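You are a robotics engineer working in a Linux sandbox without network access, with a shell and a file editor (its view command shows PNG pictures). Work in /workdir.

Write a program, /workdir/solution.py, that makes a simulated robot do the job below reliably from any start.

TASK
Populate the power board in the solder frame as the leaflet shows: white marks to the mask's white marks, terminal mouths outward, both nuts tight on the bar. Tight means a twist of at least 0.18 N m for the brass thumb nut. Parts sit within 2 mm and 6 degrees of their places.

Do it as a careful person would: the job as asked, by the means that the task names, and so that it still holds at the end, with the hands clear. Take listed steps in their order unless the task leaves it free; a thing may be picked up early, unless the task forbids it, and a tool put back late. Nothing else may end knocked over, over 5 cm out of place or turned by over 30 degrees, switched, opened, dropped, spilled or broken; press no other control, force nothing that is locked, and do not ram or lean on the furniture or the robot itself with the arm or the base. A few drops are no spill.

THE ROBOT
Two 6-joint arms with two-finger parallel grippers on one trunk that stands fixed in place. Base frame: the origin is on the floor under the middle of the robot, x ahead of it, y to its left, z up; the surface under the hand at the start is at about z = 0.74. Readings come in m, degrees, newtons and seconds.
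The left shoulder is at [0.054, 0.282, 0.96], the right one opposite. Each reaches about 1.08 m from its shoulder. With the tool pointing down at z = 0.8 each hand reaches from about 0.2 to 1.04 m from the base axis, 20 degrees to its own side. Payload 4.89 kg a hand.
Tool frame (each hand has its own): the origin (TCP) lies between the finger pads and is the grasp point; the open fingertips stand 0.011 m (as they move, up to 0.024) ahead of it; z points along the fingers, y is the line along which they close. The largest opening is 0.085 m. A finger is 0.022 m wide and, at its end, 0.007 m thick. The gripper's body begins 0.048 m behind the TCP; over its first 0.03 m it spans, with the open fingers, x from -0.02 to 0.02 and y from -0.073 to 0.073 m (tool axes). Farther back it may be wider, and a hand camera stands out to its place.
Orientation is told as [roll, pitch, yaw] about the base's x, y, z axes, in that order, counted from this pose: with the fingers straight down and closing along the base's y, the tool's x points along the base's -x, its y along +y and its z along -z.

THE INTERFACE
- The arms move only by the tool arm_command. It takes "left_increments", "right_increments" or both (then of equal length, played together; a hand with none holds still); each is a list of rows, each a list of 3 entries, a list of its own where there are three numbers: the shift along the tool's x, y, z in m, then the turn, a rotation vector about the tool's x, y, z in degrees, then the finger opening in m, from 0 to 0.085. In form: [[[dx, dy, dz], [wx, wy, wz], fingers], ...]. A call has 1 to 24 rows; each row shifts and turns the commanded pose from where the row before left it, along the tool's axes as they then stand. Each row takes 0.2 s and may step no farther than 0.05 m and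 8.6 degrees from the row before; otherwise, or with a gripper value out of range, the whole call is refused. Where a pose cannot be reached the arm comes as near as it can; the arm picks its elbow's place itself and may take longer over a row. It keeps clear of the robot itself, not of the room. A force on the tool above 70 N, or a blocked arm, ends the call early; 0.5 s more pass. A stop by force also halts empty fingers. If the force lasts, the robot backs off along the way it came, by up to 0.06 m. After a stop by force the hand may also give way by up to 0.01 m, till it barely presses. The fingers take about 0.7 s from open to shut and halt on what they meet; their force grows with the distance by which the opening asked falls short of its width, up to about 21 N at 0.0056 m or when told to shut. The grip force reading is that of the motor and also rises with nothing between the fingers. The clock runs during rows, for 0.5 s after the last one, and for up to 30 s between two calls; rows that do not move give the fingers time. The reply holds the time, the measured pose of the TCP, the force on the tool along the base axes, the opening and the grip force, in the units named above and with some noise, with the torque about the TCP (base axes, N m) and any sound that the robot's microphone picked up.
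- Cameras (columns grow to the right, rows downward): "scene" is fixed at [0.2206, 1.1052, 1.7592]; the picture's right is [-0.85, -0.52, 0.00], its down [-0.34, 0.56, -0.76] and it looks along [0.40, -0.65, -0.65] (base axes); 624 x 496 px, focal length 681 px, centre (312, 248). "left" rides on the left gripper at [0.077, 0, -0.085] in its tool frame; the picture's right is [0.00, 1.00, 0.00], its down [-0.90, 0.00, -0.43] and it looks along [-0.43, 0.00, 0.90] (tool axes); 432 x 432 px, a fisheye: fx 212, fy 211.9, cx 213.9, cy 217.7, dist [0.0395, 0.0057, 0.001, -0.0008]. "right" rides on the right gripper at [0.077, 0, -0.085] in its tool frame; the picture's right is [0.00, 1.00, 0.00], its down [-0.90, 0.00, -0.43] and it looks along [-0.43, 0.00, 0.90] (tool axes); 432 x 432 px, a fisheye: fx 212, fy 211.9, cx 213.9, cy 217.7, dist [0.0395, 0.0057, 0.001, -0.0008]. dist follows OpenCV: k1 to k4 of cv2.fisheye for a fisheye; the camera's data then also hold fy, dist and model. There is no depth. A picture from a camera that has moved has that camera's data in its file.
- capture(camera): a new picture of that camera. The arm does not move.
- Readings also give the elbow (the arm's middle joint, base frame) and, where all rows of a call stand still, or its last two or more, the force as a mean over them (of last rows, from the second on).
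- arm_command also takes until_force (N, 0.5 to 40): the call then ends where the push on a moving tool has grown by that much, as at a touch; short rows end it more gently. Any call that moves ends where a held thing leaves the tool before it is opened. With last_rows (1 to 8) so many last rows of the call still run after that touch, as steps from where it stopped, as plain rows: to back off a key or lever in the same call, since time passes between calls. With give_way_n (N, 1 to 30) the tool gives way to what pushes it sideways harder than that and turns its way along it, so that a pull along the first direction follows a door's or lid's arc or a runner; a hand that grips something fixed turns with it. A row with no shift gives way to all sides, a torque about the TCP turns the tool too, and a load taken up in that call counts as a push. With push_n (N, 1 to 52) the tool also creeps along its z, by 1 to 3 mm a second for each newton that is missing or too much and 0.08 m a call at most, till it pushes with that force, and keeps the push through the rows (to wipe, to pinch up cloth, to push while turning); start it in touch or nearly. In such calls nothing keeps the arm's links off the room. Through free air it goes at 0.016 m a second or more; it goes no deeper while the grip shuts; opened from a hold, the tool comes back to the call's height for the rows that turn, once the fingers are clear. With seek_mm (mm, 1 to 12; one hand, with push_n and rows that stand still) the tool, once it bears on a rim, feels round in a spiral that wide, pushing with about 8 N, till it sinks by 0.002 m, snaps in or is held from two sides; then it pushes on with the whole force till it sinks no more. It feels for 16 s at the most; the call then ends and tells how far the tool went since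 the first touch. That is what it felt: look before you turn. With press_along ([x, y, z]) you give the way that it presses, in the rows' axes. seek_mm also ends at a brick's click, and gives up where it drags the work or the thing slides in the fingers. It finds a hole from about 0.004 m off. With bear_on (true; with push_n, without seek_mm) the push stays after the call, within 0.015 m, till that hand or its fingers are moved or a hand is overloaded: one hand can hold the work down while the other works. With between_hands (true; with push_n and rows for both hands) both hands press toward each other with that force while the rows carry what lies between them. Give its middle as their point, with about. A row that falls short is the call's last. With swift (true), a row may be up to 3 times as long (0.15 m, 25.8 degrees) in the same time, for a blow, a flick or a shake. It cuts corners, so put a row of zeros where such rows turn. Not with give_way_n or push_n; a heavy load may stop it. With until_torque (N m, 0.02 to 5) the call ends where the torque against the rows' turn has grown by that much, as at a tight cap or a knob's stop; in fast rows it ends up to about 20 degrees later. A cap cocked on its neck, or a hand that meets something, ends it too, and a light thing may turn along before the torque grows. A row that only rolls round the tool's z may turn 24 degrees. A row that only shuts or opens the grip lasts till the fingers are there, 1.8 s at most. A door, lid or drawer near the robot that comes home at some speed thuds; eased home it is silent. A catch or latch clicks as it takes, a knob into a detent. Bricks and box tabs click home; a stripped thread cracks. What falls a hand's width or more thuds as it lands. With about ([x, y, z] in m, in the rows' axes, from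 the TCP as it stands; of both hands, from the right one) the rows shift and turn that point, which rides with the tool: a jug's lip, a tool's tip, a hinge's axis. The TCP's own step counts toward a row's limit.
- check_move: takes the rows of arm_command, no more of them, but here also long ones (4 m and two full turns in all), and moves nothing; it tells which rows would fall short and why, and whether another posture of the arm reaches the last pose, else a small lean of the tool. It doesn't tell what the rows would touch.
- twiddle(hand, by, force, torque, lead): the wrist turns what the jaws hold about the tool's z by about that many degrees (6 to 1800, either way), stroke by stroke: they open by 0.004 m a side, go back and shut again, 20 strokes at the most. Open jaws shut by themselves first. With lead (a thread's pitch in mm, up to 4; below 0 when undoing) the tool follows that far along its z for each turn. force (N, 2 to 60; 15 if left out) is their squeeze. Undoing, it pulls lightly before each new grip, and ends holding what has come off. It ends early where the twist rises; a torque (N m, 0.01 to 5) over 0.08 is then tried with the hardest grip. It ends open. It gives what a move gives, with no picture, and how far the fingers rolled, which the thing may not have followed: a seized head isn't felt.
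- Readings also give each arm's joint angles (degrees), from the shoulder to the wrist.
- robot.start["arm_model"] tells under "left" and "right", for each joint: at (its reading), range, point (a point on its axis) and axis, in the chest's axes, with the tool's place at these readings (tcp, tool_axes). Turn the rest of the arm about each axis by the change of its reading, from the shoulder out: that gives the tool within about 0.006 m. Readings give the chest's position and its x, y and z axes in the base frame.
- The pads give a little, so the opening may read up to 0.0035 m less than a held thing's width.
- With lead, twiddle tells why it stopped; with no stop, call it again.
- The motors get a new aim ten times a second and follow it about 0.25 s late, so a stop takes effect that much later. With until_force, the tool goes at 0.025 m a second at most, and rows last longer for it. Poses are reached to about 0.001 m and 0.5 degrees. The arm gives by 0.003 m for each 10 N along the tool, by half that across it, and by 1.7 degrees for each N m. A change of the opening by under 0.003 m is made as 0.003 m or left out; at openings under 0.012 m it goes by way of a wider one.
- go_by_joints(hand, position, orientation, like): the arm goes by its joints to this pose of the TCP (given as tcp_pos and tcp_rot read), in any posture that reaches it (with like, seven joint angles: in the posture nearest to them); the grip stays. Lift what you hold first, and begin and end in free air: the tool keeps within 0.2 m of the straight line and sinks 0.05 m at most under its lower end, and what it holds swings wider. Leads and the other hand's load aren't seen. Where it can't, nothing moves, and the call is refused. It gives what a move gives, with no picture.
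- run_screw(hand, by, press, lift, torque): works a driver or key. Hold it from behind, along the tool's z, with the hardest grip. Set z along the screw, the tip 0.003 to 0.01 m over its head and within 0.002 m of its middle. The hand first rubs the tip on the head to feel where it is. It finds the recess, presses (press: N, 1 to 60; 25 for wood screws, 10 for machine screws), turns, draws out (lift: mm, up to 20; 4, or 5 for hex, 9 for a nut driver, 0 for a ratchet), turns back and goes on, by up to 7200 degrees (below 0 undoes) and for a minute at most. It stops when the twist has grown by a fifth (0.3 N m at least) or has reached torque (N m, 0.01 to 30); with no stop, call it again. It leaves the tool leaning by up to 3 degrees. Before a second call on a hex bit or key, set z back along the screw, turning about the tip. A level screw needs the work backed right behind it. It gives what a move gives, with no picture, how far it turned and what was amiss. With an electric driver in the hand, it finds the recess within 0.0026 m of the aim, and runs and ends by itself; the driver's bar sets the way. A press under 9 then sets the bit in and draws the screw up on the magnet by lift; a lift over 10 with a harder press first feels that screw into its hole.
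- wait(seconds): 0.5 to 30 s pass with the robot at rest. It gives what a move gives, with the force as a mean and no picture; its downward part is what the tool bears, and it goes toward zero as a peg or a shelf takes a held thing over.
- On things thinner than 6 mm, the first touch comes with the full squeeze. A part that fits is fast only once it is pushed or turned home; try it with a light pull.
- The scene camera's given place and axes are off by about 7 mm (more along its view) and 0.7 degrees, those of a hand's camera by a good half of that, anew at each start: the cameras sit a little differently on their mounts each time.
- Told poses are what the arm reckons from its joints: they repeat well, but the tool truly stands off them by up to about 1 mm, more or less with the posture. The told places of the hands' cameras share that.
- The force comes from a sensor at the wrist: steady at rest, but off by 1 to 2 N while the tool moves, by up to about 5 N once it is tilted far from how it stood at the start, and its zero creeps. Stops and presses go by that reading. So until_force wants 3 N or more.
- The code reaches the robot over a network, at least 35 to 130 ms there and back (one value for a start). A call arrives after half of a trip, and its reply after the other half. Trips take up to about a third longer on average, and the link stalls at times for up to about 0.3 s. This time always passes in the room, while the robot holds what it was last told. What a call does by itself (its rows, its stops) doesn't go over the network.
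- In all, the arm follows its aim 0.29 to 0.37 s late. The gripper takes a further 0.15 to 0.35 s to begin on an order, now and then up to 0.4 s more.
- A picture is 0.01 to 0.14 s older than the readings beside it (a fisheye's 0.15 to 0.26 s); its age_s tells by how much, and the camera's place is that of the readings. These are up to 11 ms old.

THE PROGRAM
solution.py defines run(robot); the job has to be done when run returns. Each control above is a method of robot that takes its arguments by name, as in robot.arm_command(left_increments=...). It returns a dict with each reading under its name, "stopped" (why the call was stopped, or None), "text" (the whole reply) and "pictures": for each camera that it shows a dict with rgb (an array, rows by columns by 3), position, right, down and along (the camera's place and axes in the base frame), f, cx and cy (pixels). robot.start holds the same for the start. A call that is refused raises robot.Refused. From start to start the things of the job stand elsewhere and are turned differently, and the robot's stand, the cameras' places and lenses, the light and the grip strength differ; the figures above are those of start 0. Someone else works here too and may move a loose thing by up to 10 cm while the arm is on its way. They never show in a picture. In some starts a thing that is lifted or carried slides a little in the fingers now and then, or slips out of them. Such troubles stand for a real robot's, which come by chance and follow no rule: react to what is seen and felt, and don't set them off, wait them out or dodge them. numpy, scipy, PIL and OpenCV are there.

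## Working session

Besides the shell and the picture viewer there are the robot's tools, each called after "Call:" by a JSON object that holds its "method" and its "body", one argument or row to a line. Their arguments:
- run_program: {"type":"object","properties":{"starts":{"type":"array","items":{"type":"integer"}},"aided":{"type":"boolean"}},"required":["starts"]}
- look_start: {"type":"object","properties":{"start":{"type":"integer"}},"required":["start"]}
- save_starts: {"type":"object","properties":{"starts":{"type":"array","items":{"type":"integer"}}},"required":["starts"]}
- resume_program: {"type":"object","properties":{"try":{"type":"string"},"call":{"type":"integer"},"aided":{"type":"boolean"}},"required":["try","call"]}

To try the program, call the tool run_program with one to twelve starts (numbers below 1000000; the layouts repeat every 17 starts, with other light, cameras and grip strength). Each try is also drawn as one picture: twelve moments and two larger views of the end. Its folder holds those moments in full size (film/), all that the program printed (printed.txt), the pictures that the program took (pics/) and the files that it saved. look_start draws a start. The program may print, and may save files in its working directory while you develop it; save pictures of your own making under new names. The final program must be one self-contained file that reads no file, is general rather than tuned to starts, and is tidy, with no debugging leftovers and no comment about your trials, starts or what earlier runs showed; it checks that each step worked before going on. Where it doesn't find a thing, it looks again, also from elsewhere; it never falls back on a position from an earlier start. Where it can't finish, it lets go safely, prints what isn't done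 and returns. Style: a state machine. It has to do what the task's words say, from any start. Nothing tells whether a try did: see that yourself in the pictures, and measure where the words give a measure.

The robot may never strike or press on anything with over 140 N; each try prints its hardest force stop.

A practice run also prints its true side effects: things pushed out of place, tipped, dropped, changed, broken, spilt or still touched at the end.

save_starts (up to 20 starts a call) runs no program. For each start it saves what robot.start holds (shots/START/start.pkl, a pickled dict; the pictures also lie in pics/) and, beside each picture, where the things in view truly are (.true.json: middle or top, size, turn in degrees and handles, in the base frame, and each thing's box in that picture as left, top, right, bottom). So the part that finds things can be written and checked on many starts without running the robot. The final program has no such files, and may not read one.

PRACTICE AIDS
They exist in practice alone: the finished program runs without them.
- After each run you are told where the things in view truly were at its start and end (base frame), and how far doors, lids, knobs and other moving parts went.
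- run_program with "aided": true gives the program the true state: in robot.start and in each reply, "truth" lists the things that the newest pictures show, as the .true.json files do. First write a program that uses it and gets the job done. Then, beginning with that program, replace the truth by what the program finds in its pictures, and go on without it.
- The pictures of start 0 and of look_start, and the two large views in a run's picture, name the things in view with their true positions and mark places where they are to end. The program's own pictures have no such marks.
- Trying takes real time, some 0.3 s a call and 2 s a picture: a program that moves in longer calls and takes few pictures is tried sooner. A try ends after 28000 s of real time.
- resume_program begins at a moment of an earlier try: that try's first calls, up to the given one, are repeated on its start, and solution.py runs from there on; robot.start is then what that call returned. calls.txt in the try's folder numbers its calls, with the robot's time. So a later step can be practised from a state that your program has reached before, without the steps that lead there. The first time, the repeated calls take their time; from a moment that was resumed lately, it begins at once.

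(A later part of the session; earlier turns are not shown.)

```bash
cd /workdir && cat src/i_job.py
```

```text
# ---------------------------------------------------------------- the job, as a state machine

PITCH, THREAD, TIGHT = 1.0 * MM, 6.2 * MM, 0.21
HOME = 2.3 * MM
MOST_TRIES, MOST_SURVEYS = 14, 8


class Step:
    """One thing to put in: the leaflet's step that it belongs to, its kind and its pose in the frame."""

    def __init__(self, stage, kind, at, height, yaw=0):
        self.stage, self.kind = stage, kind
        self.seat = flat(at[0] * MM, at[1] * MM, height, yaw)
        self.tries = 0

    def goals(self, frame):
        return [frame.T @ self.seat @ turn(Z, yaw) for yaw in self.kind.alike]


def leaflet_steps():
    steps = [Step(2, BOARD, (0, 0), LEDGE * MM), Step(3, MASK, (0, 0), PLATE_TOP * MM)]
    steps += [Step(stage, kind, at, BOARD_TOP * MM - kind.bottom, yaw) for stage, kind, at, yaw in WINDOWS]
    steps += [Step(8, BAR, (0, POSTS[0][1]), SHOULDER * MM)]
    return steps + [Step(9, NUT, at, BAR_TOP * MM + THREAD - NUT.bottom) for at in POSTS]


def overlap(thing, T, kind, margin):
    """Does a thing, seen from above, reach into the outline of another kind at pose T?"""
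    other = Thing(kind, T)
    return any(a.distance(point) < margin for a, b in ((thing, other), (other, thing))
               for point in [b.at, *put(b.T, b.kind.corners[::max(len(b.kind.corners) // 24, 1)])])


class Job:
    """Each state is a method that does one thing, checks it and names the next state."""

    def __init__(self, robot):
        self.world = World()
        self.arms = {side: Arm(robot, side, self.world) for side in SIDES}
        for side, arm in self.arms.items():
            arm.partner = self.arms[other_side(side)]
        self.todo = leaflet_steps()
        self.state, self.surveys, self.setbacks = "calibrate", 0, 0
        self.thing = self.arm = self.grip = self.goal = self.spot = self.station = self.passing = self.release = None
        self.aside, self.passes, self.presses = False, 0, 0

    def run(self):
        while self.state != "done":
            try:
                self.state = getattr(self, self.state)()
            except (Setback, self.arms["left"].robot.Refused) as trouble:
                print(f"Setback in state {self.state}: {trouble}")
                self.setbacks += 1
                self.state = ("done" if self.setbacks > 45 else "finish" if self.setbacks > 40
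                              else "find_dropped" if isinstance(trouble, Dropped) else "recover")

    @property
    def step(self):
        return self.todo[0]

    def goals(self):
        """The poses that the thing at hand is on its way to."""
        return [self.spot] if self.spot is not None else self.step.goals(self.world.frame)

    def use(self, arm):
        arm.partner.park()
        self.arm = arm
        return arm

    def pictures(self, target, distance, count, sides=SIDES, facing=0 * Z):
        """Views of a point from several sides, by the arm that is better placed for it."""
        offers = [(*choose_gazes(self.world, side, target, distance, count, facing), self.arms[side]) for side in sides]
        tools, _, arm = max(offers, key=lambda offer: offer[1] + 0.5 * (offer[2] is self.arm))
        arm.partner.park()
        arm.opening, views = WIDEST, []
        for T in tools[::-1] if posture(arm.side, arm.T)["roll"] > 0 else tools:
            arm.travel(T, LOW)
            views.append(arm.look())
        self.arm = self.arm if self.arm and self.arm.held else arm
        return views

    def overview(self, shifted=0.0):
        views = []
        for arm, columns in zip(self.arms.values(), ((0.4, 0.62, 0.18), (-0.26, -0.48, -0.04))):
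            self.use(arm).opening = WIDEST
            for x, tilt, row in ((0.73, 0, columns), (1.0, 12, sorted(columns, key=abs))):
                for y in row:
                    arm.travel(within_reach(arm.side, gaze(np.array([x, y + shifted, TABLE]), 0, tilt, 0.27), 0.01))
                    views.append(arm.look())
        return views

    # ---- finding out where things are

    def calibrate(self):
        """Find the frame, and on it how each camera truly sits on its hand."""
        self.surveys += 1
        views = self.overview(0.03 * (self.surveys - 1))
        self.world.map_table(views)
        T, score = match_flat(FRAME, chart(views, PLATE_TOP * MM, FRAME.colour))
        for arm in list(self.arms.values())[::-1]:
            around_frame = self.pictures(T[:3, 3] + 0.15 * (arm.rest[1, 3] - T[1, 3]) * Y, 0.17, 6, [arm.side])
            spread = [0.005, 0.005, 0.0002, 0.001, 0.001, 0.03] + [0.004] * 3 + [0.01] * 3
            fits = [(*fit_outline(around_frame, FRAME.edges, lambda x, k: start @ twist(x), spread,
                                  (12, 8, 5, 3, 2, 1.5), lambda x: twist(x[6:])), start) for start in T @ FRAME.turns]
            x, share, start = max(fits, key=lambda fit: fit[1])
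            if score < 0.25 or share < 0.7:
                return "calibrate" if self.surveys < 3 else "finish"
            T, arm.mount, arm.blur = level(start @ twist(x), 0.0), twist(x[6:]), 2
            views += around_frame
            for view in views:
                view.mount(view.arm.mount)
        self.world.things = [Thing(FRAME, orient(FRAME, T, around_frame)[0], FINE)]
        self.world.map_table(views)
        self.take_stock(views)
        return "choose"

    def take_stock(self, views):
        world = self.world
        world.things = [thing for thing in world.things if thing.kind is FRAME or thing.seat is not None]
        for kind in (FOAM, BAR, MASK, BOARD):
            if not world.all(kind):
                world.find_large(kind, views)
        world.find_parts(views, world.frame.at, 2.0)
        self.station = choose_station(world)

    def survey(self):
        """Look over the whole table again, from other places."""
        self.surveys += 1
        if self.surveys > MOST_SURVEYS:
            return "finish"
        views = self.overview(0.05 * (self.surveys % 3 - 1))
        views += self.pictures(self.world.frame.at, 0.17, 3)
        self.find_frame_in(views)
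        self.take_stock(views)
        return "choose"

    def find_frame_in(self, views):
        world = self.world
        if world.fit_frame(views_of(world.frame.at, views), True):
            return True
        masked = any(mask.seat is not None for mask in world.all(MASK))
        kind = MASK if masked else FRAME
        T, score = match_flat(kind, chart(views, (MASK_TOP if masked else PLATE_TOP) * MM, kind.colour))
        was = world.frame.T
        world.move_frame(min(level(T, 0.0) @ FRAME.turns, key=lambda turned: angle_between(turned, was)))
        if score > 0.15 and world.fit_frame(views_of(world.frame.at, views), True):
            return True
        world.move_frame(was)
        return False

    def find_frame(self):
        """The frame is not where it was: look for it with a free hand."""
        busy = [arm for arm in self.arms.values() if arm.held]
        sides = [busy[0].partner.side] if busy else SIDES
        self.step.tries += 1
        if self.find_frame_in(self.pictures(self.world.frame.at, 0.2, 3, sides)) and self.step.tries < MOST_TRIES:
            return "carry" if busy else "choose"
        return "set_down" if busy else "survey"

    def choose(self):
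        """Choose the thing for the leaflet's next step."""
        self.aside, self.spot = False, None
        if not self.todo or self.step.tries >= MOST_TRIES:
            return "finish"
        self.step.tries += 1
        kind, loose = self.step.kind, [thing for thing in self.world.things if thing.seat is None]
        needed = sum(step.kind is kind for step in self.todo)
        fitting = sorted((thing for thing in loose if thing.kind is kind), key=lambda thing: -thing.merit)[:needed]
        unsure = [thing for thing in loose if thing.kind in PARTS and thing.doubt > FINE
                  and thing.kind.shades[0] == kind.shades[0]]
        if not fitting + unsure:
            return "survey"
        if self.step.tries % 4 == 0:
            fitting = fitting[::-1]
        self.thing = (fitting + sorted(unsure, key=lambda thing: thing.merit))[0]
        return "look"

    def look(self):
        """Close-ups of the thing and of what lies around it."""
        world, thing = self.world, self.thing
        if thing.kind in LARGE:
            views = self.pictures(thing.at, 0.18, 3)
            if not world.fit_loose(thing, views):
                world.find_large(thing.kind, views)
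                return "choose"
            world.renew(views, thing.at, thing.kind.radius + 0.02)
            return "plan"
        views = self.pictures(thing.at, 0.145, 4)
        if world.in_window(thing) and world.fit_sunk(thing, views):
            return "plan"
        world.things.remove(thing)
        world.renew(views, thing.at, 0.06)
        found = [other for other in world.loose_parts() if other.distance(thing.at) < 0.012 and other.doubt == FINE
                 and other.kind is thing.kind and world.fit_part(other, views)]
        if not found:
            return "choose"
        thing = self.thing = min(found, key=lambda other: other.distance(thing.at))
        for end in (1, -1):
            if thing.sureness < 0.45:
                views += self.pictures(thing.at, 0.13, 2, facing=end * thing.T[:3, 2 - (abs(thing.T[2, 2]) > 0.9)])
                world.fit_part(thing, views[-5:])
                thing.T, thing.sureness = orient(thing.kind, thing.T, world.unhidden(views, thing.at, thing))
        return "plan" if self.aside or thing.kind is self.step.kind else "choose"

    # ---- moving a thing

    def plan(self):
        """Choose a hand and a grip; first clear away what is in the way, or move the thing to a better place."""
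        world, thing = self.world, self.thing
        self.spot, self.passes, self.presses = None, 0, 0
        goals = [] if self.aside else self.goals()
        others = [other for other in world.loose_parts() if other is not thing]
        blockers = [other for other in others if goals and overlap(other, goals[0], thing.kind, 0.004)
                    or thing.kind in LARGE and overlap(other, thing.T, thing.kind, -0.002)]
        station = self.station if thing.kind in PARTS else None
        plan = None
        if not blockers:
            plan = goals and plan_carry(world, thing, goals, station)
            if not plan or plan[0] < 0.3:
                self.spot, plan = plan_shift(world, thing, goals, station) or (None, plan)
        if not plan:
            near = sorted((other for other in others if thing.distance(other.at) < 0.045),
                          key=lambda other: thing.distance(other.at))
            if self.aside or not blockers + near:
                return "choose"
            self.thing, self.aside = (blockers + near)[self.step.tries // 3 % len(blockers or near)], True
            return "look"
        self.use(self.arms[plan[1]])
        self.grip = plan[2]
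        return "pick"

    def pick(self):
        """Come over the thing, make sure that it is still there, take it and lift it."""
        arm, thing, width = self.arm, self.thing, self.grip.widths[0]
        relief, goal = Relief(self.world, thing.at, thing), thing.T @ self.grip.tools
        play = next((play for play in (0.012, 0.009, 0.007) if relief.room(goal, gripper_points(width, play))[0] > MM),
                    PICK_PLAY)
        arm.opening = float(width + play)
        arm.travel(within_reach(arm.side, goal[0] @ shift(0, 0, -0.04)))
        if not self.world.confirm(thing, arm.look()):
            return "look_again"
        goal = thing.T @ self.grip.tools[0]
        arm.follow([within_reach(arm.side, goal @ shift(0, 0, -0.028))])
        if arm.feel(goal) > 3 * MM or not arm.shut(thing, width):
            arm.fingers(width + play)
            arm.back_off(0.035)
            return "look_again"
        arm.rise()
        share, _ = arm.fit_grip([arm.look()])
        if self.spot is not None and thing.kind.borders:
            self.spot = self.spot @ turn(Z, yaw_of(self.grip.tools[0] @ arm.grip))
        return "carry" if share > 0.55 else "inspect"

    def look_again(self):
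        self.step.tries += 1
        return "look" if self.step.tries < MOST_TRIES else "finish"

    def carry(self):
        """Decide from how the thing sits in the fingers: put it down with this grip, or pass it to the other hand."""
        arm, goals = self.arm, self.goals()
        held, relief = Grips([inv(arm.grip)], [arm.width], [1.0]), Relief(self.world, goals[0][:3, 3], self.thing)
        value, which = rate_place(arm.side, goals, held, relief, -0.3 * MM if self.spot is None else -3 * MM, 0.0)
        self.passing = None
        if self.thing.kind in PARTS and self.spot is None and self.passes < 3 and value[0] < (-0.9 if self.passes else -0.4):
            grips = grips_of(self.thing.kind)
            pair = best_handover(arm.side, held, np.zeros(1), grips,
                                 rate_place(arm.partner.side, goals, grips, relief)[0], self.station)
            if pair and pair[0] > value[0] + 0.8:
                self.passing = (grips[[pair[2]]], pair[3])
                return "hand_over"
        if value[0] < NO_WAY / 2:
            return "set_down"
        self.goal = goals[which[0]] if self.spot is not None else inv(self.world.frame.T) @ goals[which[0]]
        return "put_in" if self.spot is None else "put_aside"

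    def inspect(self):
        """Hold the thing before the other hand's camera to see how it sits in the fingers."""
        arm, other = self.arm, self.arm.partner
        views = [arm.look()]
        middle = arm.grip[:3, 3]
        for side, roll in ((1, 90), (-1, 90), (1, -90), (-1, -90)) if self.thing.kind in PARTS else ():
            lens = shift(middle) @ axes(Z * side, unit(Y * side - 0.2 * Z)) @ turn(Z, roll) @ shift(0, 0.017, -0.15)
            lens[:3, :3] = Rotation.from_matrix(lens[:3, :3]).as_matrix()
            tools = [shift(-middle), shift(-middle) @ lens @ inv(pose(LENS_AXES, LENS))]
            T = meeting(*(tools if arm.side == "left" else tools[::-1]), self.station)
            if T is not None and grippers_clear((inv(tools[0]) @ tools[1])[None], arm.width, 0.076)[0]:
                arm.travel(T @ tools[0])
                views, other.opening = [arm.look()], WIDEST
                other.travel(T @ tools[1] @ shift(0, 0, -0.08), still=0)
                other.follow([T @ tools[1]], still=2)
                views.append(other.look())
                other.back_off(0.08)
                break
        share, _ = arm.fit_grip(views, wide=True)
        other.park()
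        return "carry" if share > 0.5 else "set_down"

    def hand_over(self):
        """Pass the thing to the other hand, which takes it as it has to go in."""
        giver, taker, thing = self.arm, self.arm.partner, self.thing
        (grip, T), self.passes = self.passing, self.passes + 1
        planned, width = giver.grip, grip.widths[0]
        giver.travel(T @ inv(planned))
        views = [giver.look()]
        taker.opening = float(width + 8 * MM)
        taker.travel(T @ grip.tools[0] @ shift(0, 0, -0.1), still=0)
        taker.follow([T @ grip.tools[0] @ shift(0, 0, -0.04)], still=2)
        share, offset = giver.fit_grip(views + [taker.look()])
        goal = shift(offset) @ thing.T @ grip.tools[0]
        clear = grippers_clear((inv(giver.T) @ thing.T @ grip.tools[0] @ shift(0, 0, -1.5 * MM))[None], giver.width, width)
        if share < 0.5 or not clear[0] and outline_gap(thing.kind, planned, giver.grip) > 1.5 * MM \
                or angle_between(planned, giver.grip) > 20:
            taker.back_off(0.07)
            taker.park()
            return "inspect" if share < 0.5 else "carry"
        taker.follow([goal @ shift(0, 0, -0.025)])
        short = taker.feel(goal, 3.5)
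        thing.T = shift(offset) @ thing.T
        if short > 3 * MM or not taker.shut(thing, width):
            taker.fingers(width + 8 * MM)
            taker.back_off(0.1)
            taker.park()
            return "inspect"
        giver.let_go(8 * MM)
        self.arm = taker
        giver.back_off(0.04)
        share, _ = taker.fit_grip([taker.look(), giver.look()])
        giver.back_off(0.06)
        giver.park()
        return "carry" if share > 0.5 else "inspect"

    def put_in(self):
        """Look at the frame and the grip once more from above the place, then lower the thing and feel it home."""
        world, arm, thing = self.world, self.arm, self.thing
        was, grip = world.frame.T @ self.goal @ inv(arm.grip), arm.grip
        arm.travel(arm.lifted(was))
        view = arm.look()
        if arm.fit_grip([view])[0] < 0.5 or outline_gap(thing.kind, grip, arm.grip) > 2.5 * MM:
            self.presses += 1
            return "inspect" if self.presses < 5 else "set_down"
        if thing.kind not in (BOARD, MASK) and not world.fit_frame([view]):
            return "find_frame"
        goal = world.frame.T @ self.goal @ inv(arm.grip)
        if apart(goal, was) > 4 * MM:
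            return "carry"
        arm.follow([arm.lifted(goal, SAFE - 0.006)])
        if self.seat(goal):
            if thing.kind is NUT:
                return "tighten"
            self.release = (arm, inv(world.frame.T) @ arm.T)
            arm.let_go()
            arm.rise()
            return "check"
        arm.rise()
        self.presses += 1
        return "set_down" if self.presses > 3 else "find_frame" if thing.kind in LARGE else "inspect"

    def seat(self, goal):
        """Lower the held thing until it bears, and feel for the way in if it bears too high."""
        arm = self.arm

        def height():
            return arm.T[2, 3] - goal[2, 3]

        down = (-arm.T[2, :3]).tolist()
        arm.feel(raised(goal, -1.5 * MM))
        if HOME < height() < 0.016:
            arm.feel(raised(goal, -1.5 * MM), 8.0)
        if HOME < height() < 6 * MM and self.thing.kind.borders:
            axis, start = shift(self.thing.at), arm.aim
            for yaw in (6, 12, -6, -12, 18, -18):
                arm.follow([raised(axis @ turn(Z, yaw) @ inv(axis) @ start, 0.5 * MM)])
                arm.feel(raised(arm.aim, goal[2, 3] - arm.aim[2, 3] - 1.5 * MM))
                if height() < HOME:
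                    break
        if HOME < height() < 0.016:
            arm.send([], still=3, push_n=8, seek_mm=3, press_along=down)
        return -6 * MM < height() < HOME

    def check(self):
        """See that the thing sits in its place, right way round."""
        world, thing, kind = self.world, self.thing, self.thing.kind
        marked = (world.frame.T @ self.goal)[:3, :3] @ (-X if kind.borders else -Y if kind is TERMINAL else 0 * Z)
        for close in (True,) if marked.any() else (False, True):
            views = self.pictures(thing.at + 0.004 * Z, 0.135, 3, facing=marked) if close else [self.arm.look()]
            off = world.misplacement(thing, self.goal, views)
            limit = 0.9 if kind in LARGE else 3.2 if kind.borders and self.presses < 3 else 5.0
            if off and off[0] < 1.8 * MM and off[1] < limit and (close or thing.sureness > 0.3):
                thing.seat, thing.doubt = self.goal, SEATED
                world.move_frame(world.frame.T)
                self.todo.pop(0)
                return "choose"
        self.presses += 1
        if off and kind.borders and off[0] < 1.8 * MM and off[1] < 30 and self.presses < 6:
            return "straighten"
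        return "look_again"

    def straighten(self):
        """Take a round part again where it was let go, and turn it in its window until mark meets mark."""
        world, thing = self.world, self.thing
        arm, tool = self.use(self.release[0]), world.frame.T @ self.release[1]
        arm.opening = float(arm.width + 4 * MM)
        arm.travel(arm.lifted(raised(tool, 0.03)))
        arm.feel(tool)
        if arm.shut(thing, arm.width):
            axis, yaw = shift(thing.at), yaw_of(world.frame.T @ self.goal @ inv(thing.T))
            arm.follow([axis @ turn(Z, yaw * k / 4) @ inv(axis) @ arm.aim for k in (1, 2, 3, 4)], still=2)
        arm.let_go()
        arm.rise()
        return "check"

    def put_aside(self):
        """Put the thing down on a free spot."""
        arm = self.arm
        arm.travel(arm.lifted(self.goal @ inv(arm.grip)))
        arm.fit_grip([arm.look()])
        goal = self.goal @ inv(arm.grip)
        arm.follow([arm.lifted(goal, SAFE - 0.006)])
        arm.feel(raised(goal, -2 * MM), 3.0)
        self.thing.doubt = ROUGH
        arm.let_go(7 * MM)
        arm.back_off(0.03)
        return "choose" if self.aside else "look_again"

    def set_down(self):
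        """With no way to go on with this grip, find a spot and a way to lie at which the thing can be left."""
        arm, thing, kind = self.arm, self.thing, self.thing.kind
        held, best = Grips([inv(arm.grip)], [arm.width], [1.0]), []
        lies = [rest @ half for rest in kind.rests for half in (HALF_TURNS if kind in PARTS else HALF_TURNS[:1])]
        for lie in [rest @ turn(Z, yaw) for rest in lies for yaw in range(0, 180, 15 if kind.round else 180)]:
            tool = lie @ inv(arm.grip)
            sunk = put(lie, kind.corners)[:, 2].min() - put(tool, np.vstack(gripper_pieces(arm.width)))[:, 2].min()
            best.append((-tool[2, 2] - 60 * max(sunk + MM, 0), lie))
        lie = max(best, key=lambda item: item[0])[1]
        poses, values = resting_spots(self.world, kind, shift(self.station) @ lie, [thing])
        values = values + best_reach(arm.side, poses, held, np.zeros(1))
        spots = poses[np.argsort(-values)[:60]]
        if not len(spots) or values.max() < NO_WAY / 2:
            raise Setback("there is no free spot")
        room = [Relief(self.world, T[:3, 3], thing).room(raised(T, 0.004)[None] @ held.tools,
                                                       gripper_points(arm.width, 0.007))[0] for T in spots[::6]]
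        self.goal = spots[::6][np.argmax(np.minimum(room, 0.004))]
        return "put_aside"

    # ---- the nuts

    def strokes(self, arm, nut):
        """The longest run of tool poses in which this arm can turn the nut clockwise, 10 degrees apart."""
        relief, best = Relief(self.world, nut.at, nut), []
        for tilt in (0, 10, -10, 20, -20, 30, -30):
            grip = axes(Y, -Z) @ turn(Y, tilt) @ shift(0, 0, 3.5 * MM - tip_reach(0.025))
            tools = np.array([flat(*nut.at, -yaw) @ grip for yaw in range(0, 720, 10)])
            usable = reaches(arm.side, tools) & reaches(arm.side, raised(tools, 0.02))
            usable &= relief.room(raised(tools, -THREAD), gripper_points(0.025, 0.008)) > 0
            roll, run = posture(arm.side, tools)["roll"], []
            for k in range(len(tools)):
                run = run[-30:] + [tools[k]] if usable[k] and (not run or abs(roll[k] - roll[k - 1]) < 90) else []
                best = run if len(run) > len(best) + 2 * (tilt != 0) else best
        return best[:(len(best) - 1) // 3 * 3 + 1]

    def tighten(self):
        """Run the nut down stroke by stroke, and go on until it holds against the twist."""
        arm, nut = self.arm, self.thing
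        arm.let_go(8 * MM)
        arm.rise()
        self.world.confirm(nut, arm.look())
        run, arm = max(((self.strokes(arm, nut), arm) for arm in (arm, arm.partner)), key=lambda item: len(item[0]))
        if len(run) < 4:
            return "finish"
        self.use(arm).opening = 0.034
        arm.travel(raised(run[0], 0.02))
        arm.feel(run[0])
        upright = abs(run[0][2, 2]) > 0.999
        turned, tight = 0.0, False
        while turned < 360 * 10 and not tight:
            sunk = min(turned / 360 * PITCH, THREAD)
            stroke = [raised(T, -min(sunk + k / 36 * PITCH, THREAD)) for k, T in enumerate(run)]
            arm.fingers(0.0)
            if arm.gap < 0.02:
                arm.fingers(0.034)
                arm.rise()
                return "look_again"
            tight = arm.spin(stroke, upright, until_torque=0.12)
            turned += 10 * (len(run) - 1)
            arm.fingers(0.034)
            here = int(np.argmin([angle_between(T, arm.T) + 0.0 * k for k, T in enumerate(stroke)]))
            arm.spin([raised(T, stroke[-1][2, 3] - T[2, 3]) for T in stroke[here::-1]], upright)
        print("turned", turned, tight)
        for _ in range(4):
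            arm.fingers(0.0)
            stroke = [raised(T, -THREAD) for T in run[:10]]
            tight = arm.follow([between(a, b, s) for a, b in zip(stroke, stroke[1:]) for s in (0.33, 0.67, 1)], until_torque=TIGHT)
            print("tight?", tight, arm.torque)
            arm.fingers(0.034)
            arm.follow([stroke[0]])
            if tight:
                break
        arm.fingers(0.0)
        arm.follow([between(a, b, s) for a, b in zip(stroke[:5], stroke[1:]) for s in (0.33, 0.67, 1)])
        print("slip", arm.torque)
        arm.fingers(0.034)
        arm.rise()
        nut.seat, nut.doubt = raised(self.goal, -THREAD), SEATED
        self.todo.pop(0)
        return "choose"

    # ---- when something goes wrong, and the end

    def find_dropped(self):
        """Look below the hand for what has slipped out of it."""
        world, arm, thing = self.world, self.arm, self.thing
        for each in self.arms.values():
            each.held = None
        self.part_hands()
        arm.rise()
        world.things.remove(thing)
        below = np.r_[thing.at[:2], TABLE]
        views = self.pictures(below, 0.22, 3)
        if thing.kind in LARGE:
            world.find_large(thing.kind, views)
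        else:
            world.find_parts(views, below, 0.2)
        return "choose"

    def part_hands(self):
        left, right = self.arms.values()
        if apart(left.T, right.T) < 0.2:
            for arm in (left, right):
                if not arm.held:
                    arm.fingers(min(arm.gap + 0.008, WIDEST))
                    arm.back_off(0.08)

    def recover(self):
        """After a move that ended early: get clear, and take up the step again."""
        self.step.tries += 1
        self.part_hands()
        self.arm.rise()
        if self.arm.held:
            return "carry" if self.step.tries < MOST_TRIES else "set_down"
        return "choose" if self.world.things else "calibrate"

    def finish(self):
        if self.arm and self.arm.held and self.setbacks <= 40:
            self.todo[0].tries, self.aside = MOST_TRIES, True
            return "set_down"
        for arm in self.arms.values():
            arm.park()
        for step in self.todo:
            print(f"Not done: step {step.stage}, the {step.kind.name}.")
        return "done"


def run(robot):
    Job(robot).run()
```

Call:
{"method": "resume_program", "body": {
  "try": "017_start0",
  "call": 185
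}}

```text
start 0: the program ran to its end; ended at 1573 s after 581 calls; force stops 0; side effects: pb terminal on the floor; picture: runs/019_start0/film.png
truly, at the start (base frame, m): solder frame middle [0.895, 0.1, 0.769], turned -90.0 degrees; blue transformer middle [0.774, 0.28, 0.756], turned 3.0 degrees; large black capacitor middle [1.028, 0.22, 0.753], turned -20.0 degrees; large black capacitor middle [0.854, -0.14, 0.755], turned 88.0 degrees; upright copper choke middle [0.686, -0.014, 0.757], turned 98.0 degrees; red film capacitor middle [0.688, -0.09, 0.746], turned 99.0 degrees; red film capacitor middle [0.689, 0.496, 0.746], turned -1.0 degrees; purple capacitor middle [1.006, 0.13, 0.749], turned -106.0 degrees; purple capacitor middle [0.713, 0.142, 0.749], turned 148.0 degrees; black relay middle [0.78, 0.521, 0.753], turned 84.0 degrees; black relay middle [0.673, -0.204, 0.753], turned -149.0 degrees; grey terminal block middle [0.693, 0.169, 0.747], turned 85.0 degrees; grey terminal block middle [0.716, -0.344, 0.747], turned 84.0 degrees; bare power board middle [0.962, 0.515, 0.757], turned -155.0 degrees; brown placement mask middle [0.94, -0.222, 0.757], turned -91.0 degrees; blue hold-down bar middle [0.752, 0.111, 0.747], turned -91.0 degrees
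truly, at the end (base frame, m): solder frame middle [0.895, 0.1, 0.769], turned -90.0 degrees; blue transformer middle [0.895, 0.17, 0.762], turned -90.0 degrees; large black capacitor middle [0.938, 0.142, 0.766], turned 2.0 degrees; large black capacitor middle [0.938, 0.179, 0.766], turned -2.0 degrees; upright copper choke middle [0.938, 0.057, 0.763], turned 90.0 degrees; red film capacitor middle [0.895, 0.13, 0.759], turned 0.0 degrees; red film capacitor middle [0.938, 0.02, 0.759], turned -90.0 degrees; purple capacitor middle [0.895, 0.024, 0.762], turned -1.0 degrees; purple capacitor middle [0.895, 0.062, 0.762], turned 92.0 degrees; black relay middle [0.78, 0.521, 0.753], turned 84.0 degrees; black relay middle [0.673, -0.204, 0.753], turned -149.0 degrees; grey terminal block middle [0.687, 0.007, 0.747], turned -120.0 degrees; grey terminal block middle [0.193, -0.386, 0.012], turned -119.0 degrees; bare power board middle [0.895, 0.099, 0.765], turned -90.0 degrees; brown placement mask middle [0.895, 0.099, 0.77], turned -90.0 degrees; blue hold-down bar middle [0.752, 0.111, 0.747], turned -91.0 degrees
left ['terminal', 'terminal', 'relay', 'relay', 'bar', 'nut', 'nut'] setbacks 0 {'hand_over': 13, 'set_down': 4, 'put_aside': 4, 'look_again': 5, 'straighten': 1, 'survey': 1, 'inspect': 1} real 1158 cpu 123
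```

```bash
cd /workdir && cat src/g_arm.py src/a_geometry.py
```

```text
# ---------------------------------------------------------------- moving an arm

SAFE, LOW = TABLE + 0.072, TABLE + 0.064
ROW_STEP, ROW_TURN, ROWS = 0.046, 8.2, 24


def heading_of(side, T):
    across = posture(side, T)["across"] * [1, 1 if side == "left" else -1, 1]
    return np.degrees(np.arctan2(-across[0], across[1]))


def wrist_rotation(side, heading, nod, swing, roll):
    """The tool's rotation for these joint values (the inverse of posture)."""
    across = around(heading + 90.0)
    nod, swing, roll = np.radians([nod, swing, roll])
    link = around(float(heading)) * np.cos(nod) + Z * np.sin(nod)
    z = np.cross(across, link) * np.cos(swing) + across * np.sin(swing)
    x = -link * np.cos(roll) + np.cross(z, link) * np.sin(roll)
    mirror = np.array([1, 1 if side == "left" else -1, 1])
    return axes(np.cross(z * mirror, x * mirror), z * mirror)[:3, :3]


def gaze(target, yaw, tilt, distance):
    """The tool pose from which its camera has the target just clear of the fingers."""
    camera = (turn(Z, yaw) @ turn(Y, -tilt))[:3, :3] @ HAND_DOWN @ LENS_AXES
    return pose(camera, target - distance * camera @ [0, -0.12, 0.993]) @ inv(pose(LENS_AXES, LENS))


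def within_reach(side, T, spare=0.004):
    """The pose (or stack of poses), drawn in toward the shoulder as far as the arm needs."""
    T = T.copy()
    hip = HIP * [1, 1 if side == "left" else -1, 1]
    for _ in range(3):
        q = posture(side, T)
        T[..., :3, 3] -= unit((q["centre"] - hip) * [1, 1, 0]) * np.maximum(spare - q["spare"], 0)[..., None]
    return T


def squared(kind, T):
    """A thing's pose in the tool's frame as the shutting pads leave it: flat between them and in their middle."""
    y = T[1, :3]
    closing, solid = max(kind.faces, key=lambda face: abs(face[0] @ y))
    closing = unit(y * [1, 1, 0]) if kind.round else closing * np.sign(closing @ y)
    middle = (solid.max(0) + solid.min(0)) / 2
    rot = cv2.Rodrigues(np.cross(T[:3, :3] @ closing, Y))[0] @ T[:3, :3]
    return pose(rot, put(T, middle) * [1, 0, 1] - rot @ middle)


class Setback(Exception):
    """A move went otherwise than planned."""


class Dropped(Setback):
    """The held thing has left the fingers."""


class Arm:
    """One arm with its gripper and camera. held is the thing in its fingers and grip that thing's pose in the tool."""

    def __init__(self, robot, side, world):
        self.robot, self.side, self.world = robot, side, world
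        self.rest = tool_pose([0.55, 0.48 if side == "left" else -0.48, 1.0], [0, 0, 0])
        self.opening, self.held, self.grip, self.width = WIDEST, None, None, 0.0
        self.mount, self.cast, self.blur, self.lenses = np.eye(4), None, 8, []
        self.partner = None
        self.note(robot.start)
        self.aim = self.T

    def note(self, reply):
        key = self.side + "_"
        self.T = tool_pose(reply[key + "tcp_pos"], reply[key + "tcp_rot"])
        self.force = np.array(reply[key + "contact_force"])
        self.torque = np.array(reply[key + "wrist_torque"])
        self.gap = reply[key + "finger_gap"]
        if self.held:
            self.held.T = self.T @ self.grip

    def send(self, poses, still=0, **options):
        """Go through these poses; returns why the robot ended the move early, if it did."""
        rows, last, stopped = [], self.aim, None
        for T in poses:
            step = inv(last) @ T
            rows.append([step[:3, 3].tolist(), np.degrees(cv2.Rodrigues(step[:3, :3])[0].ravel()).tolist(),
                         self.opening])
            last = T
        rows += [[[0.0] * 3, [0.0] * 3, self.opening]] * still
        while rows and not stopped:
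            reply = self.robot.arm_command(**{self.side + "_increments": rows[:ROWS]}, **options)
            rows, stopped = rows[ROWS:], reply["stopped"]
            self.note(reply)
        self.aim = self.T if stopped or apart(last, self.T) > 2 * MM else between(last, self.T, 0.7)
        if self.held and self.gap < self.width - 5 * MM:
            raise Dropped(f"the {self.held.kind.name} slipped out")
        return stopped

    def follow(self, corners, step=ROW_STEP, **options):
        poses, last = [], self.aim
        for T in corners:
            n = int(max(apart(last, T) / step, angle_between(last, T) / ROW_TURN)) + 1
            poses += [between(last, T, (k + 1) / n) for k in range(n)]
            last = T
        return self.send(poses, **options)

    def feel(self, goal, force=4.0):
        """Go straight to the goal, ever more slowly, until a touch; returns how far short of it the tool stopped."""
        start, length = self.aim, max(apart(self.aim, goal), MM)
        left = np.r_[np.arange(0, 0.012, 0.002), np.arange(0.012, 0.2, 0.005)]
        shares = 1 - left[left < length][::-1] / length
        if angle_between(start, goal) * shares[0] > ROW_TURN or angle_between(start, goal) > ROW_TURN * length / 0.005:
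            raise Setback("the tool is turned too far from its aim")
        self.send([between(start, goal, share) for share in shares], still=1, until_force=force)
        return float((goal[:3, 3] - self.T[:3, 3]) @ unit(goal[:3, 3] - start[:3, 3]))

    def spin(self, poses, upright, **options):
        """Go through poses that lie 10 degrees apart round the upright; a pure roll may take them two at a time."""
        if upright:
            return self.send(poses[:1] + poses[len(poses) % 2 + 1::2], **options)
        return self.follow(poses, **options)

    def fingers(self, opening):
        self.opening = float(np.clip(opening, 0, WIDEST))
        self.send([], still=2)

    def shut(self, thing, width):
        """Shut the fingers on a thing; False if they do not meet its width."""
        self.fingers(0.0)
        if not width - 4 * MM < self.gap < width + 1.5 * MM:
            return False
        self.held, self.grip, self.width = thing, squared(thing.kind, inv(self.T) @ thing.T), width
        return True

    def let_go(self, play=4 * MM):
        self.held = None
        self.fingers(self.width + play)

    def corners(self):
        load = [put(self.grip, self.held.kind.corners)] if self.held else []
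        return np.vstack(gripper_pieces(self.gap) + gripper_pieces(self.gap if load else self.opening) + load)

    def lifted(self, T, floor=SAFE):
        """The pose, raised until the gripper and its load are above the floor."""
        return within_reach(self.side, raised(T, max(floor - put(T, self.corners())[:, 2].min(), 0)))

    def travel(self, goal, floor=SAFE, still=2):
        """Up, across above the floor within the wrist's range and clear of the leaflet, and down to the goal."""
        start, end, corners = self.lifted(self.aim, floor), self.lifted(goal, floor), self.corners()
        joints = [np.array([heading_of(self.side, T)] + [posture(self.side, T)[k] for k in ("nod", "swing", "roll")])
                  for T in (start, end)]
        swing = joints[1] - joints[0]
        n = int(max(apart(start, end) / (0.85 * ROW_STEP), 1.1 * angle_between(start, end) / ROW_TURN,
                    1.1 * np.linalg.norm([*swing[1:3], swing[3] + swing[0]]) / ROW_TURN)) + 1
        way = [start] * (apart(start, self.aim) > MM)
        for share in np.arange(1, n) / n:
            T = self.lifted(pose(wrist_rotation(self.side, *(joints[0] + share * swing)),
                                 between(start, end, share)[:3, 3]), floor)
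            while self.world.leaflet_room(put(T, corners)).min() < 0.008:
                T = shift(-0.004 * self.world.leaflet[:3, 1]) @ T
            way.append(T)
        stopped = self.follow(way + [end] * (apart(end, goal) > MM) + [goal], still=still)
        if apart(self.T, goal) > 3 * MM or angle_between(self.T, goal) > 2:
            stopped = stopped or self.follow([goal], still=2)
        if apart(self.T, goal) > 4 * MM or angle_between(self.T, goal) > 3:
            raise Setback(stopped or "the arm fell short")

    def back_off(self, distance):
        """Draw the tool back along its own axis."""
        self.follow([within_reach(self.side, self.aim @ shift(0, 0, -distance))], step=0.025, still=2)

    def rise(self, floor=SAFE):
        self.follow([within_reach(self.side, raised(self.aim, 0.025)), self.lifted(raised(self.aim, 0.025), floor)],
                    step=0.02, still=2)

    def park(self):
        if apart(self.T, self.rest) > 0.02:
            self.travel(self.rest, still=0)

    def look(self):
        """A colour-balanced picture with both grippers marked as blocked."""
        view = View(self.robot.capture(camera=self.side)["pictures"][self.side], self.mount)
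        self.lenses.append(inv(self.T) @ view.told)
        lens = np.mean(self.lenses, 0)
        view.tool = view.told @ inv(pose(Rotation.from_matrix(lens[:3, :3]).as_matrix(), lens[:3, 3]))
        view.arm, other = self, self.partner
        fingers = gripper_pieces(max(self.gap, self.width - MM) if self.held else self.gap)[:11]
        view = view.without([put(view.tool, piece) for piece in fingers], self.blur)
        if apart(other.T, self.T) < 0.3:
            view = view.without([put(other.T, piece) for piece in gripper_pieces(other.gap)], self.blur + 1)
        if self.cast is None:
            spots = view.project(block(np.arange(0.68, 0.95, 0.01), np.arange(-0.4, 0.6, 0.01), [TABLE]))
            colours = view.read(view.rgb, spots)[view.clear(spots)] + 1
            self.cast = view.table_tint(np.median(np.log(colours[:, ::2] / colours[:, 1:2]), 0), (0.05, 0.04, 0.03))[0]
        view.balance(self.cast)
        return view

    def fit_grip(self, views, wide=False):
        """Refit how the held thing sits in the fingers; returns the share of its edges that agree, and the
        offset at which the other arm's camera sees it."""
        kind, pivot = self.held.kind, shift(0, 0, tip_reach(self.width) - 0.006)
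        spread = np.r_[1.5 * MM, 0.4 * MM, 1.5 * MM, 0.012, 0.07, 0.012, [0.8 * MM] * 3]
        views = [view.moved(self.T @ inv(view.tool)) if view.arm is self else view for view in views]

        def fit(grip, freedom=1.0):
            def place(x, k):
                return shift(x[6:] * (views[k].arm is not self)) @ self.T @ pivot @ twist(x) @ inv(pivot) @ grip

            x, share = fit_outline(views, kind.edges, place, spread * ([freedom] * 6 + [1] * 3), (4, 3, 2, 1.5))
            return share, pivot @ twist(x) @ inv(pivot) @ grip, x[6:]

        starts = [(0, 0, 0)] + wide * [(x, z, a) for x in (-4, 0, 4) for z in (-4, 0, 4, 8) for a in (-24, -12, 0, 12, 24)]
        fits = [fit(pivot @ shift(x * MM, 0, z * MM) @ turn(Y, a) @ inv(pivot) @ self.grip) for x, z, a in starts]
        loose = max(fits, key=lambda item: item[0] - 8 * outline_gap(kind, item[1], self.grip))
        firm = fit(self.grip, 0.06)
        share, grip, offset = firm if firm[0] > max(loose[0] - 0.08, 0.55) else loose
        if share > 0.45:
            views = [view if view.arm is self else view.moved(shift(-offset)) for view in views]
            self.held.T = orient(kind, self.T @ grip, views, 0.35)[0] if kind in PARTS else self.T @ grip
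            self.grip = inv(self.T) @ self.held.T
        return share, offset
import copy
from functools import lru_cache
from itertools import product

import cv2
import numpy as np
from scipy.spatial import ConvexHull
from scipy.spatial.transform import Rotation

# ---------------------------------------------------------------- poses (4 x 4 matrices, metres)

MM = 0.001
X, Y, Z = np.eye(3)


def pose(rot=np.eye(3), at=(0, 0, 0)):
    T = np.eye(4)
    T[:3, :3], T[:3, 3] = rot, at
    return T


def shift(*at):
    return pose(at=np.ravel(at))


def turn(axis, degrees):
    return pose(cv2.Rodrigues(np.radians(degrees) * np.asarray(axis, float))[0])


def flat(x, y, z, yaw):
    return shift(x, y, z) @ turn(Z, yaw)


def twist(v):
    """The pose given by a shift and a rotation vector."""
    return pose(cv2.Rodrigues(np.asarray(v[3:6], float))[0], v[:3])


def axes(y, z, at=(0, 0, 0)):
    return pose(np.array([np.cross(y, z), y, z], float).T, at)


def inv(T):
    return pose(T[:3, :3].T, -T[:3, :3].T @ T[:3, 3])


def put(T, points):
    return np.asarray(points, float) @ T[:3, :3].T + T[:3, 3]


def between(A, B, share):
    spin = cv2.Rodrigues(A[:3, :3].T @ B[:3, :3])[0].ravel()
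    return pose(A[:3, :3] @ cv2.Rodrigues(spin * share)[0], A[:3, 3] + share * (B[:3, 3] - A[:3, 3]))


def raised(T, height):
    return shift(0, 0, height) @ T


def yaw_of(T):
    return np.degrees(np.arctan2(T[1, 0], T[0, 0]))


def angle_between(A, B):
    return np.degrees(np.arccos(np.clip((np.sum(A[:3, :3] * B[:3, :3]) - 1) / 2, -1, 1)))


def apart(A, B):
    return float(np.linalg.norm(A[:3, 3] - B[:3, 3]))


def unit(v):
    return v / np.maximum(np.linalg.norm(v, axis=-1, keepdims=True), 1e-12)


def wrap(degrees):
    return (degrees + 180) % 360 - 180


def around(degrees):
    """Level unit vectors at these angles."""
    a = np.radians(degrees)
    return np.stack([np.cos(a), np.sin(a), 0 * a], -1)
```

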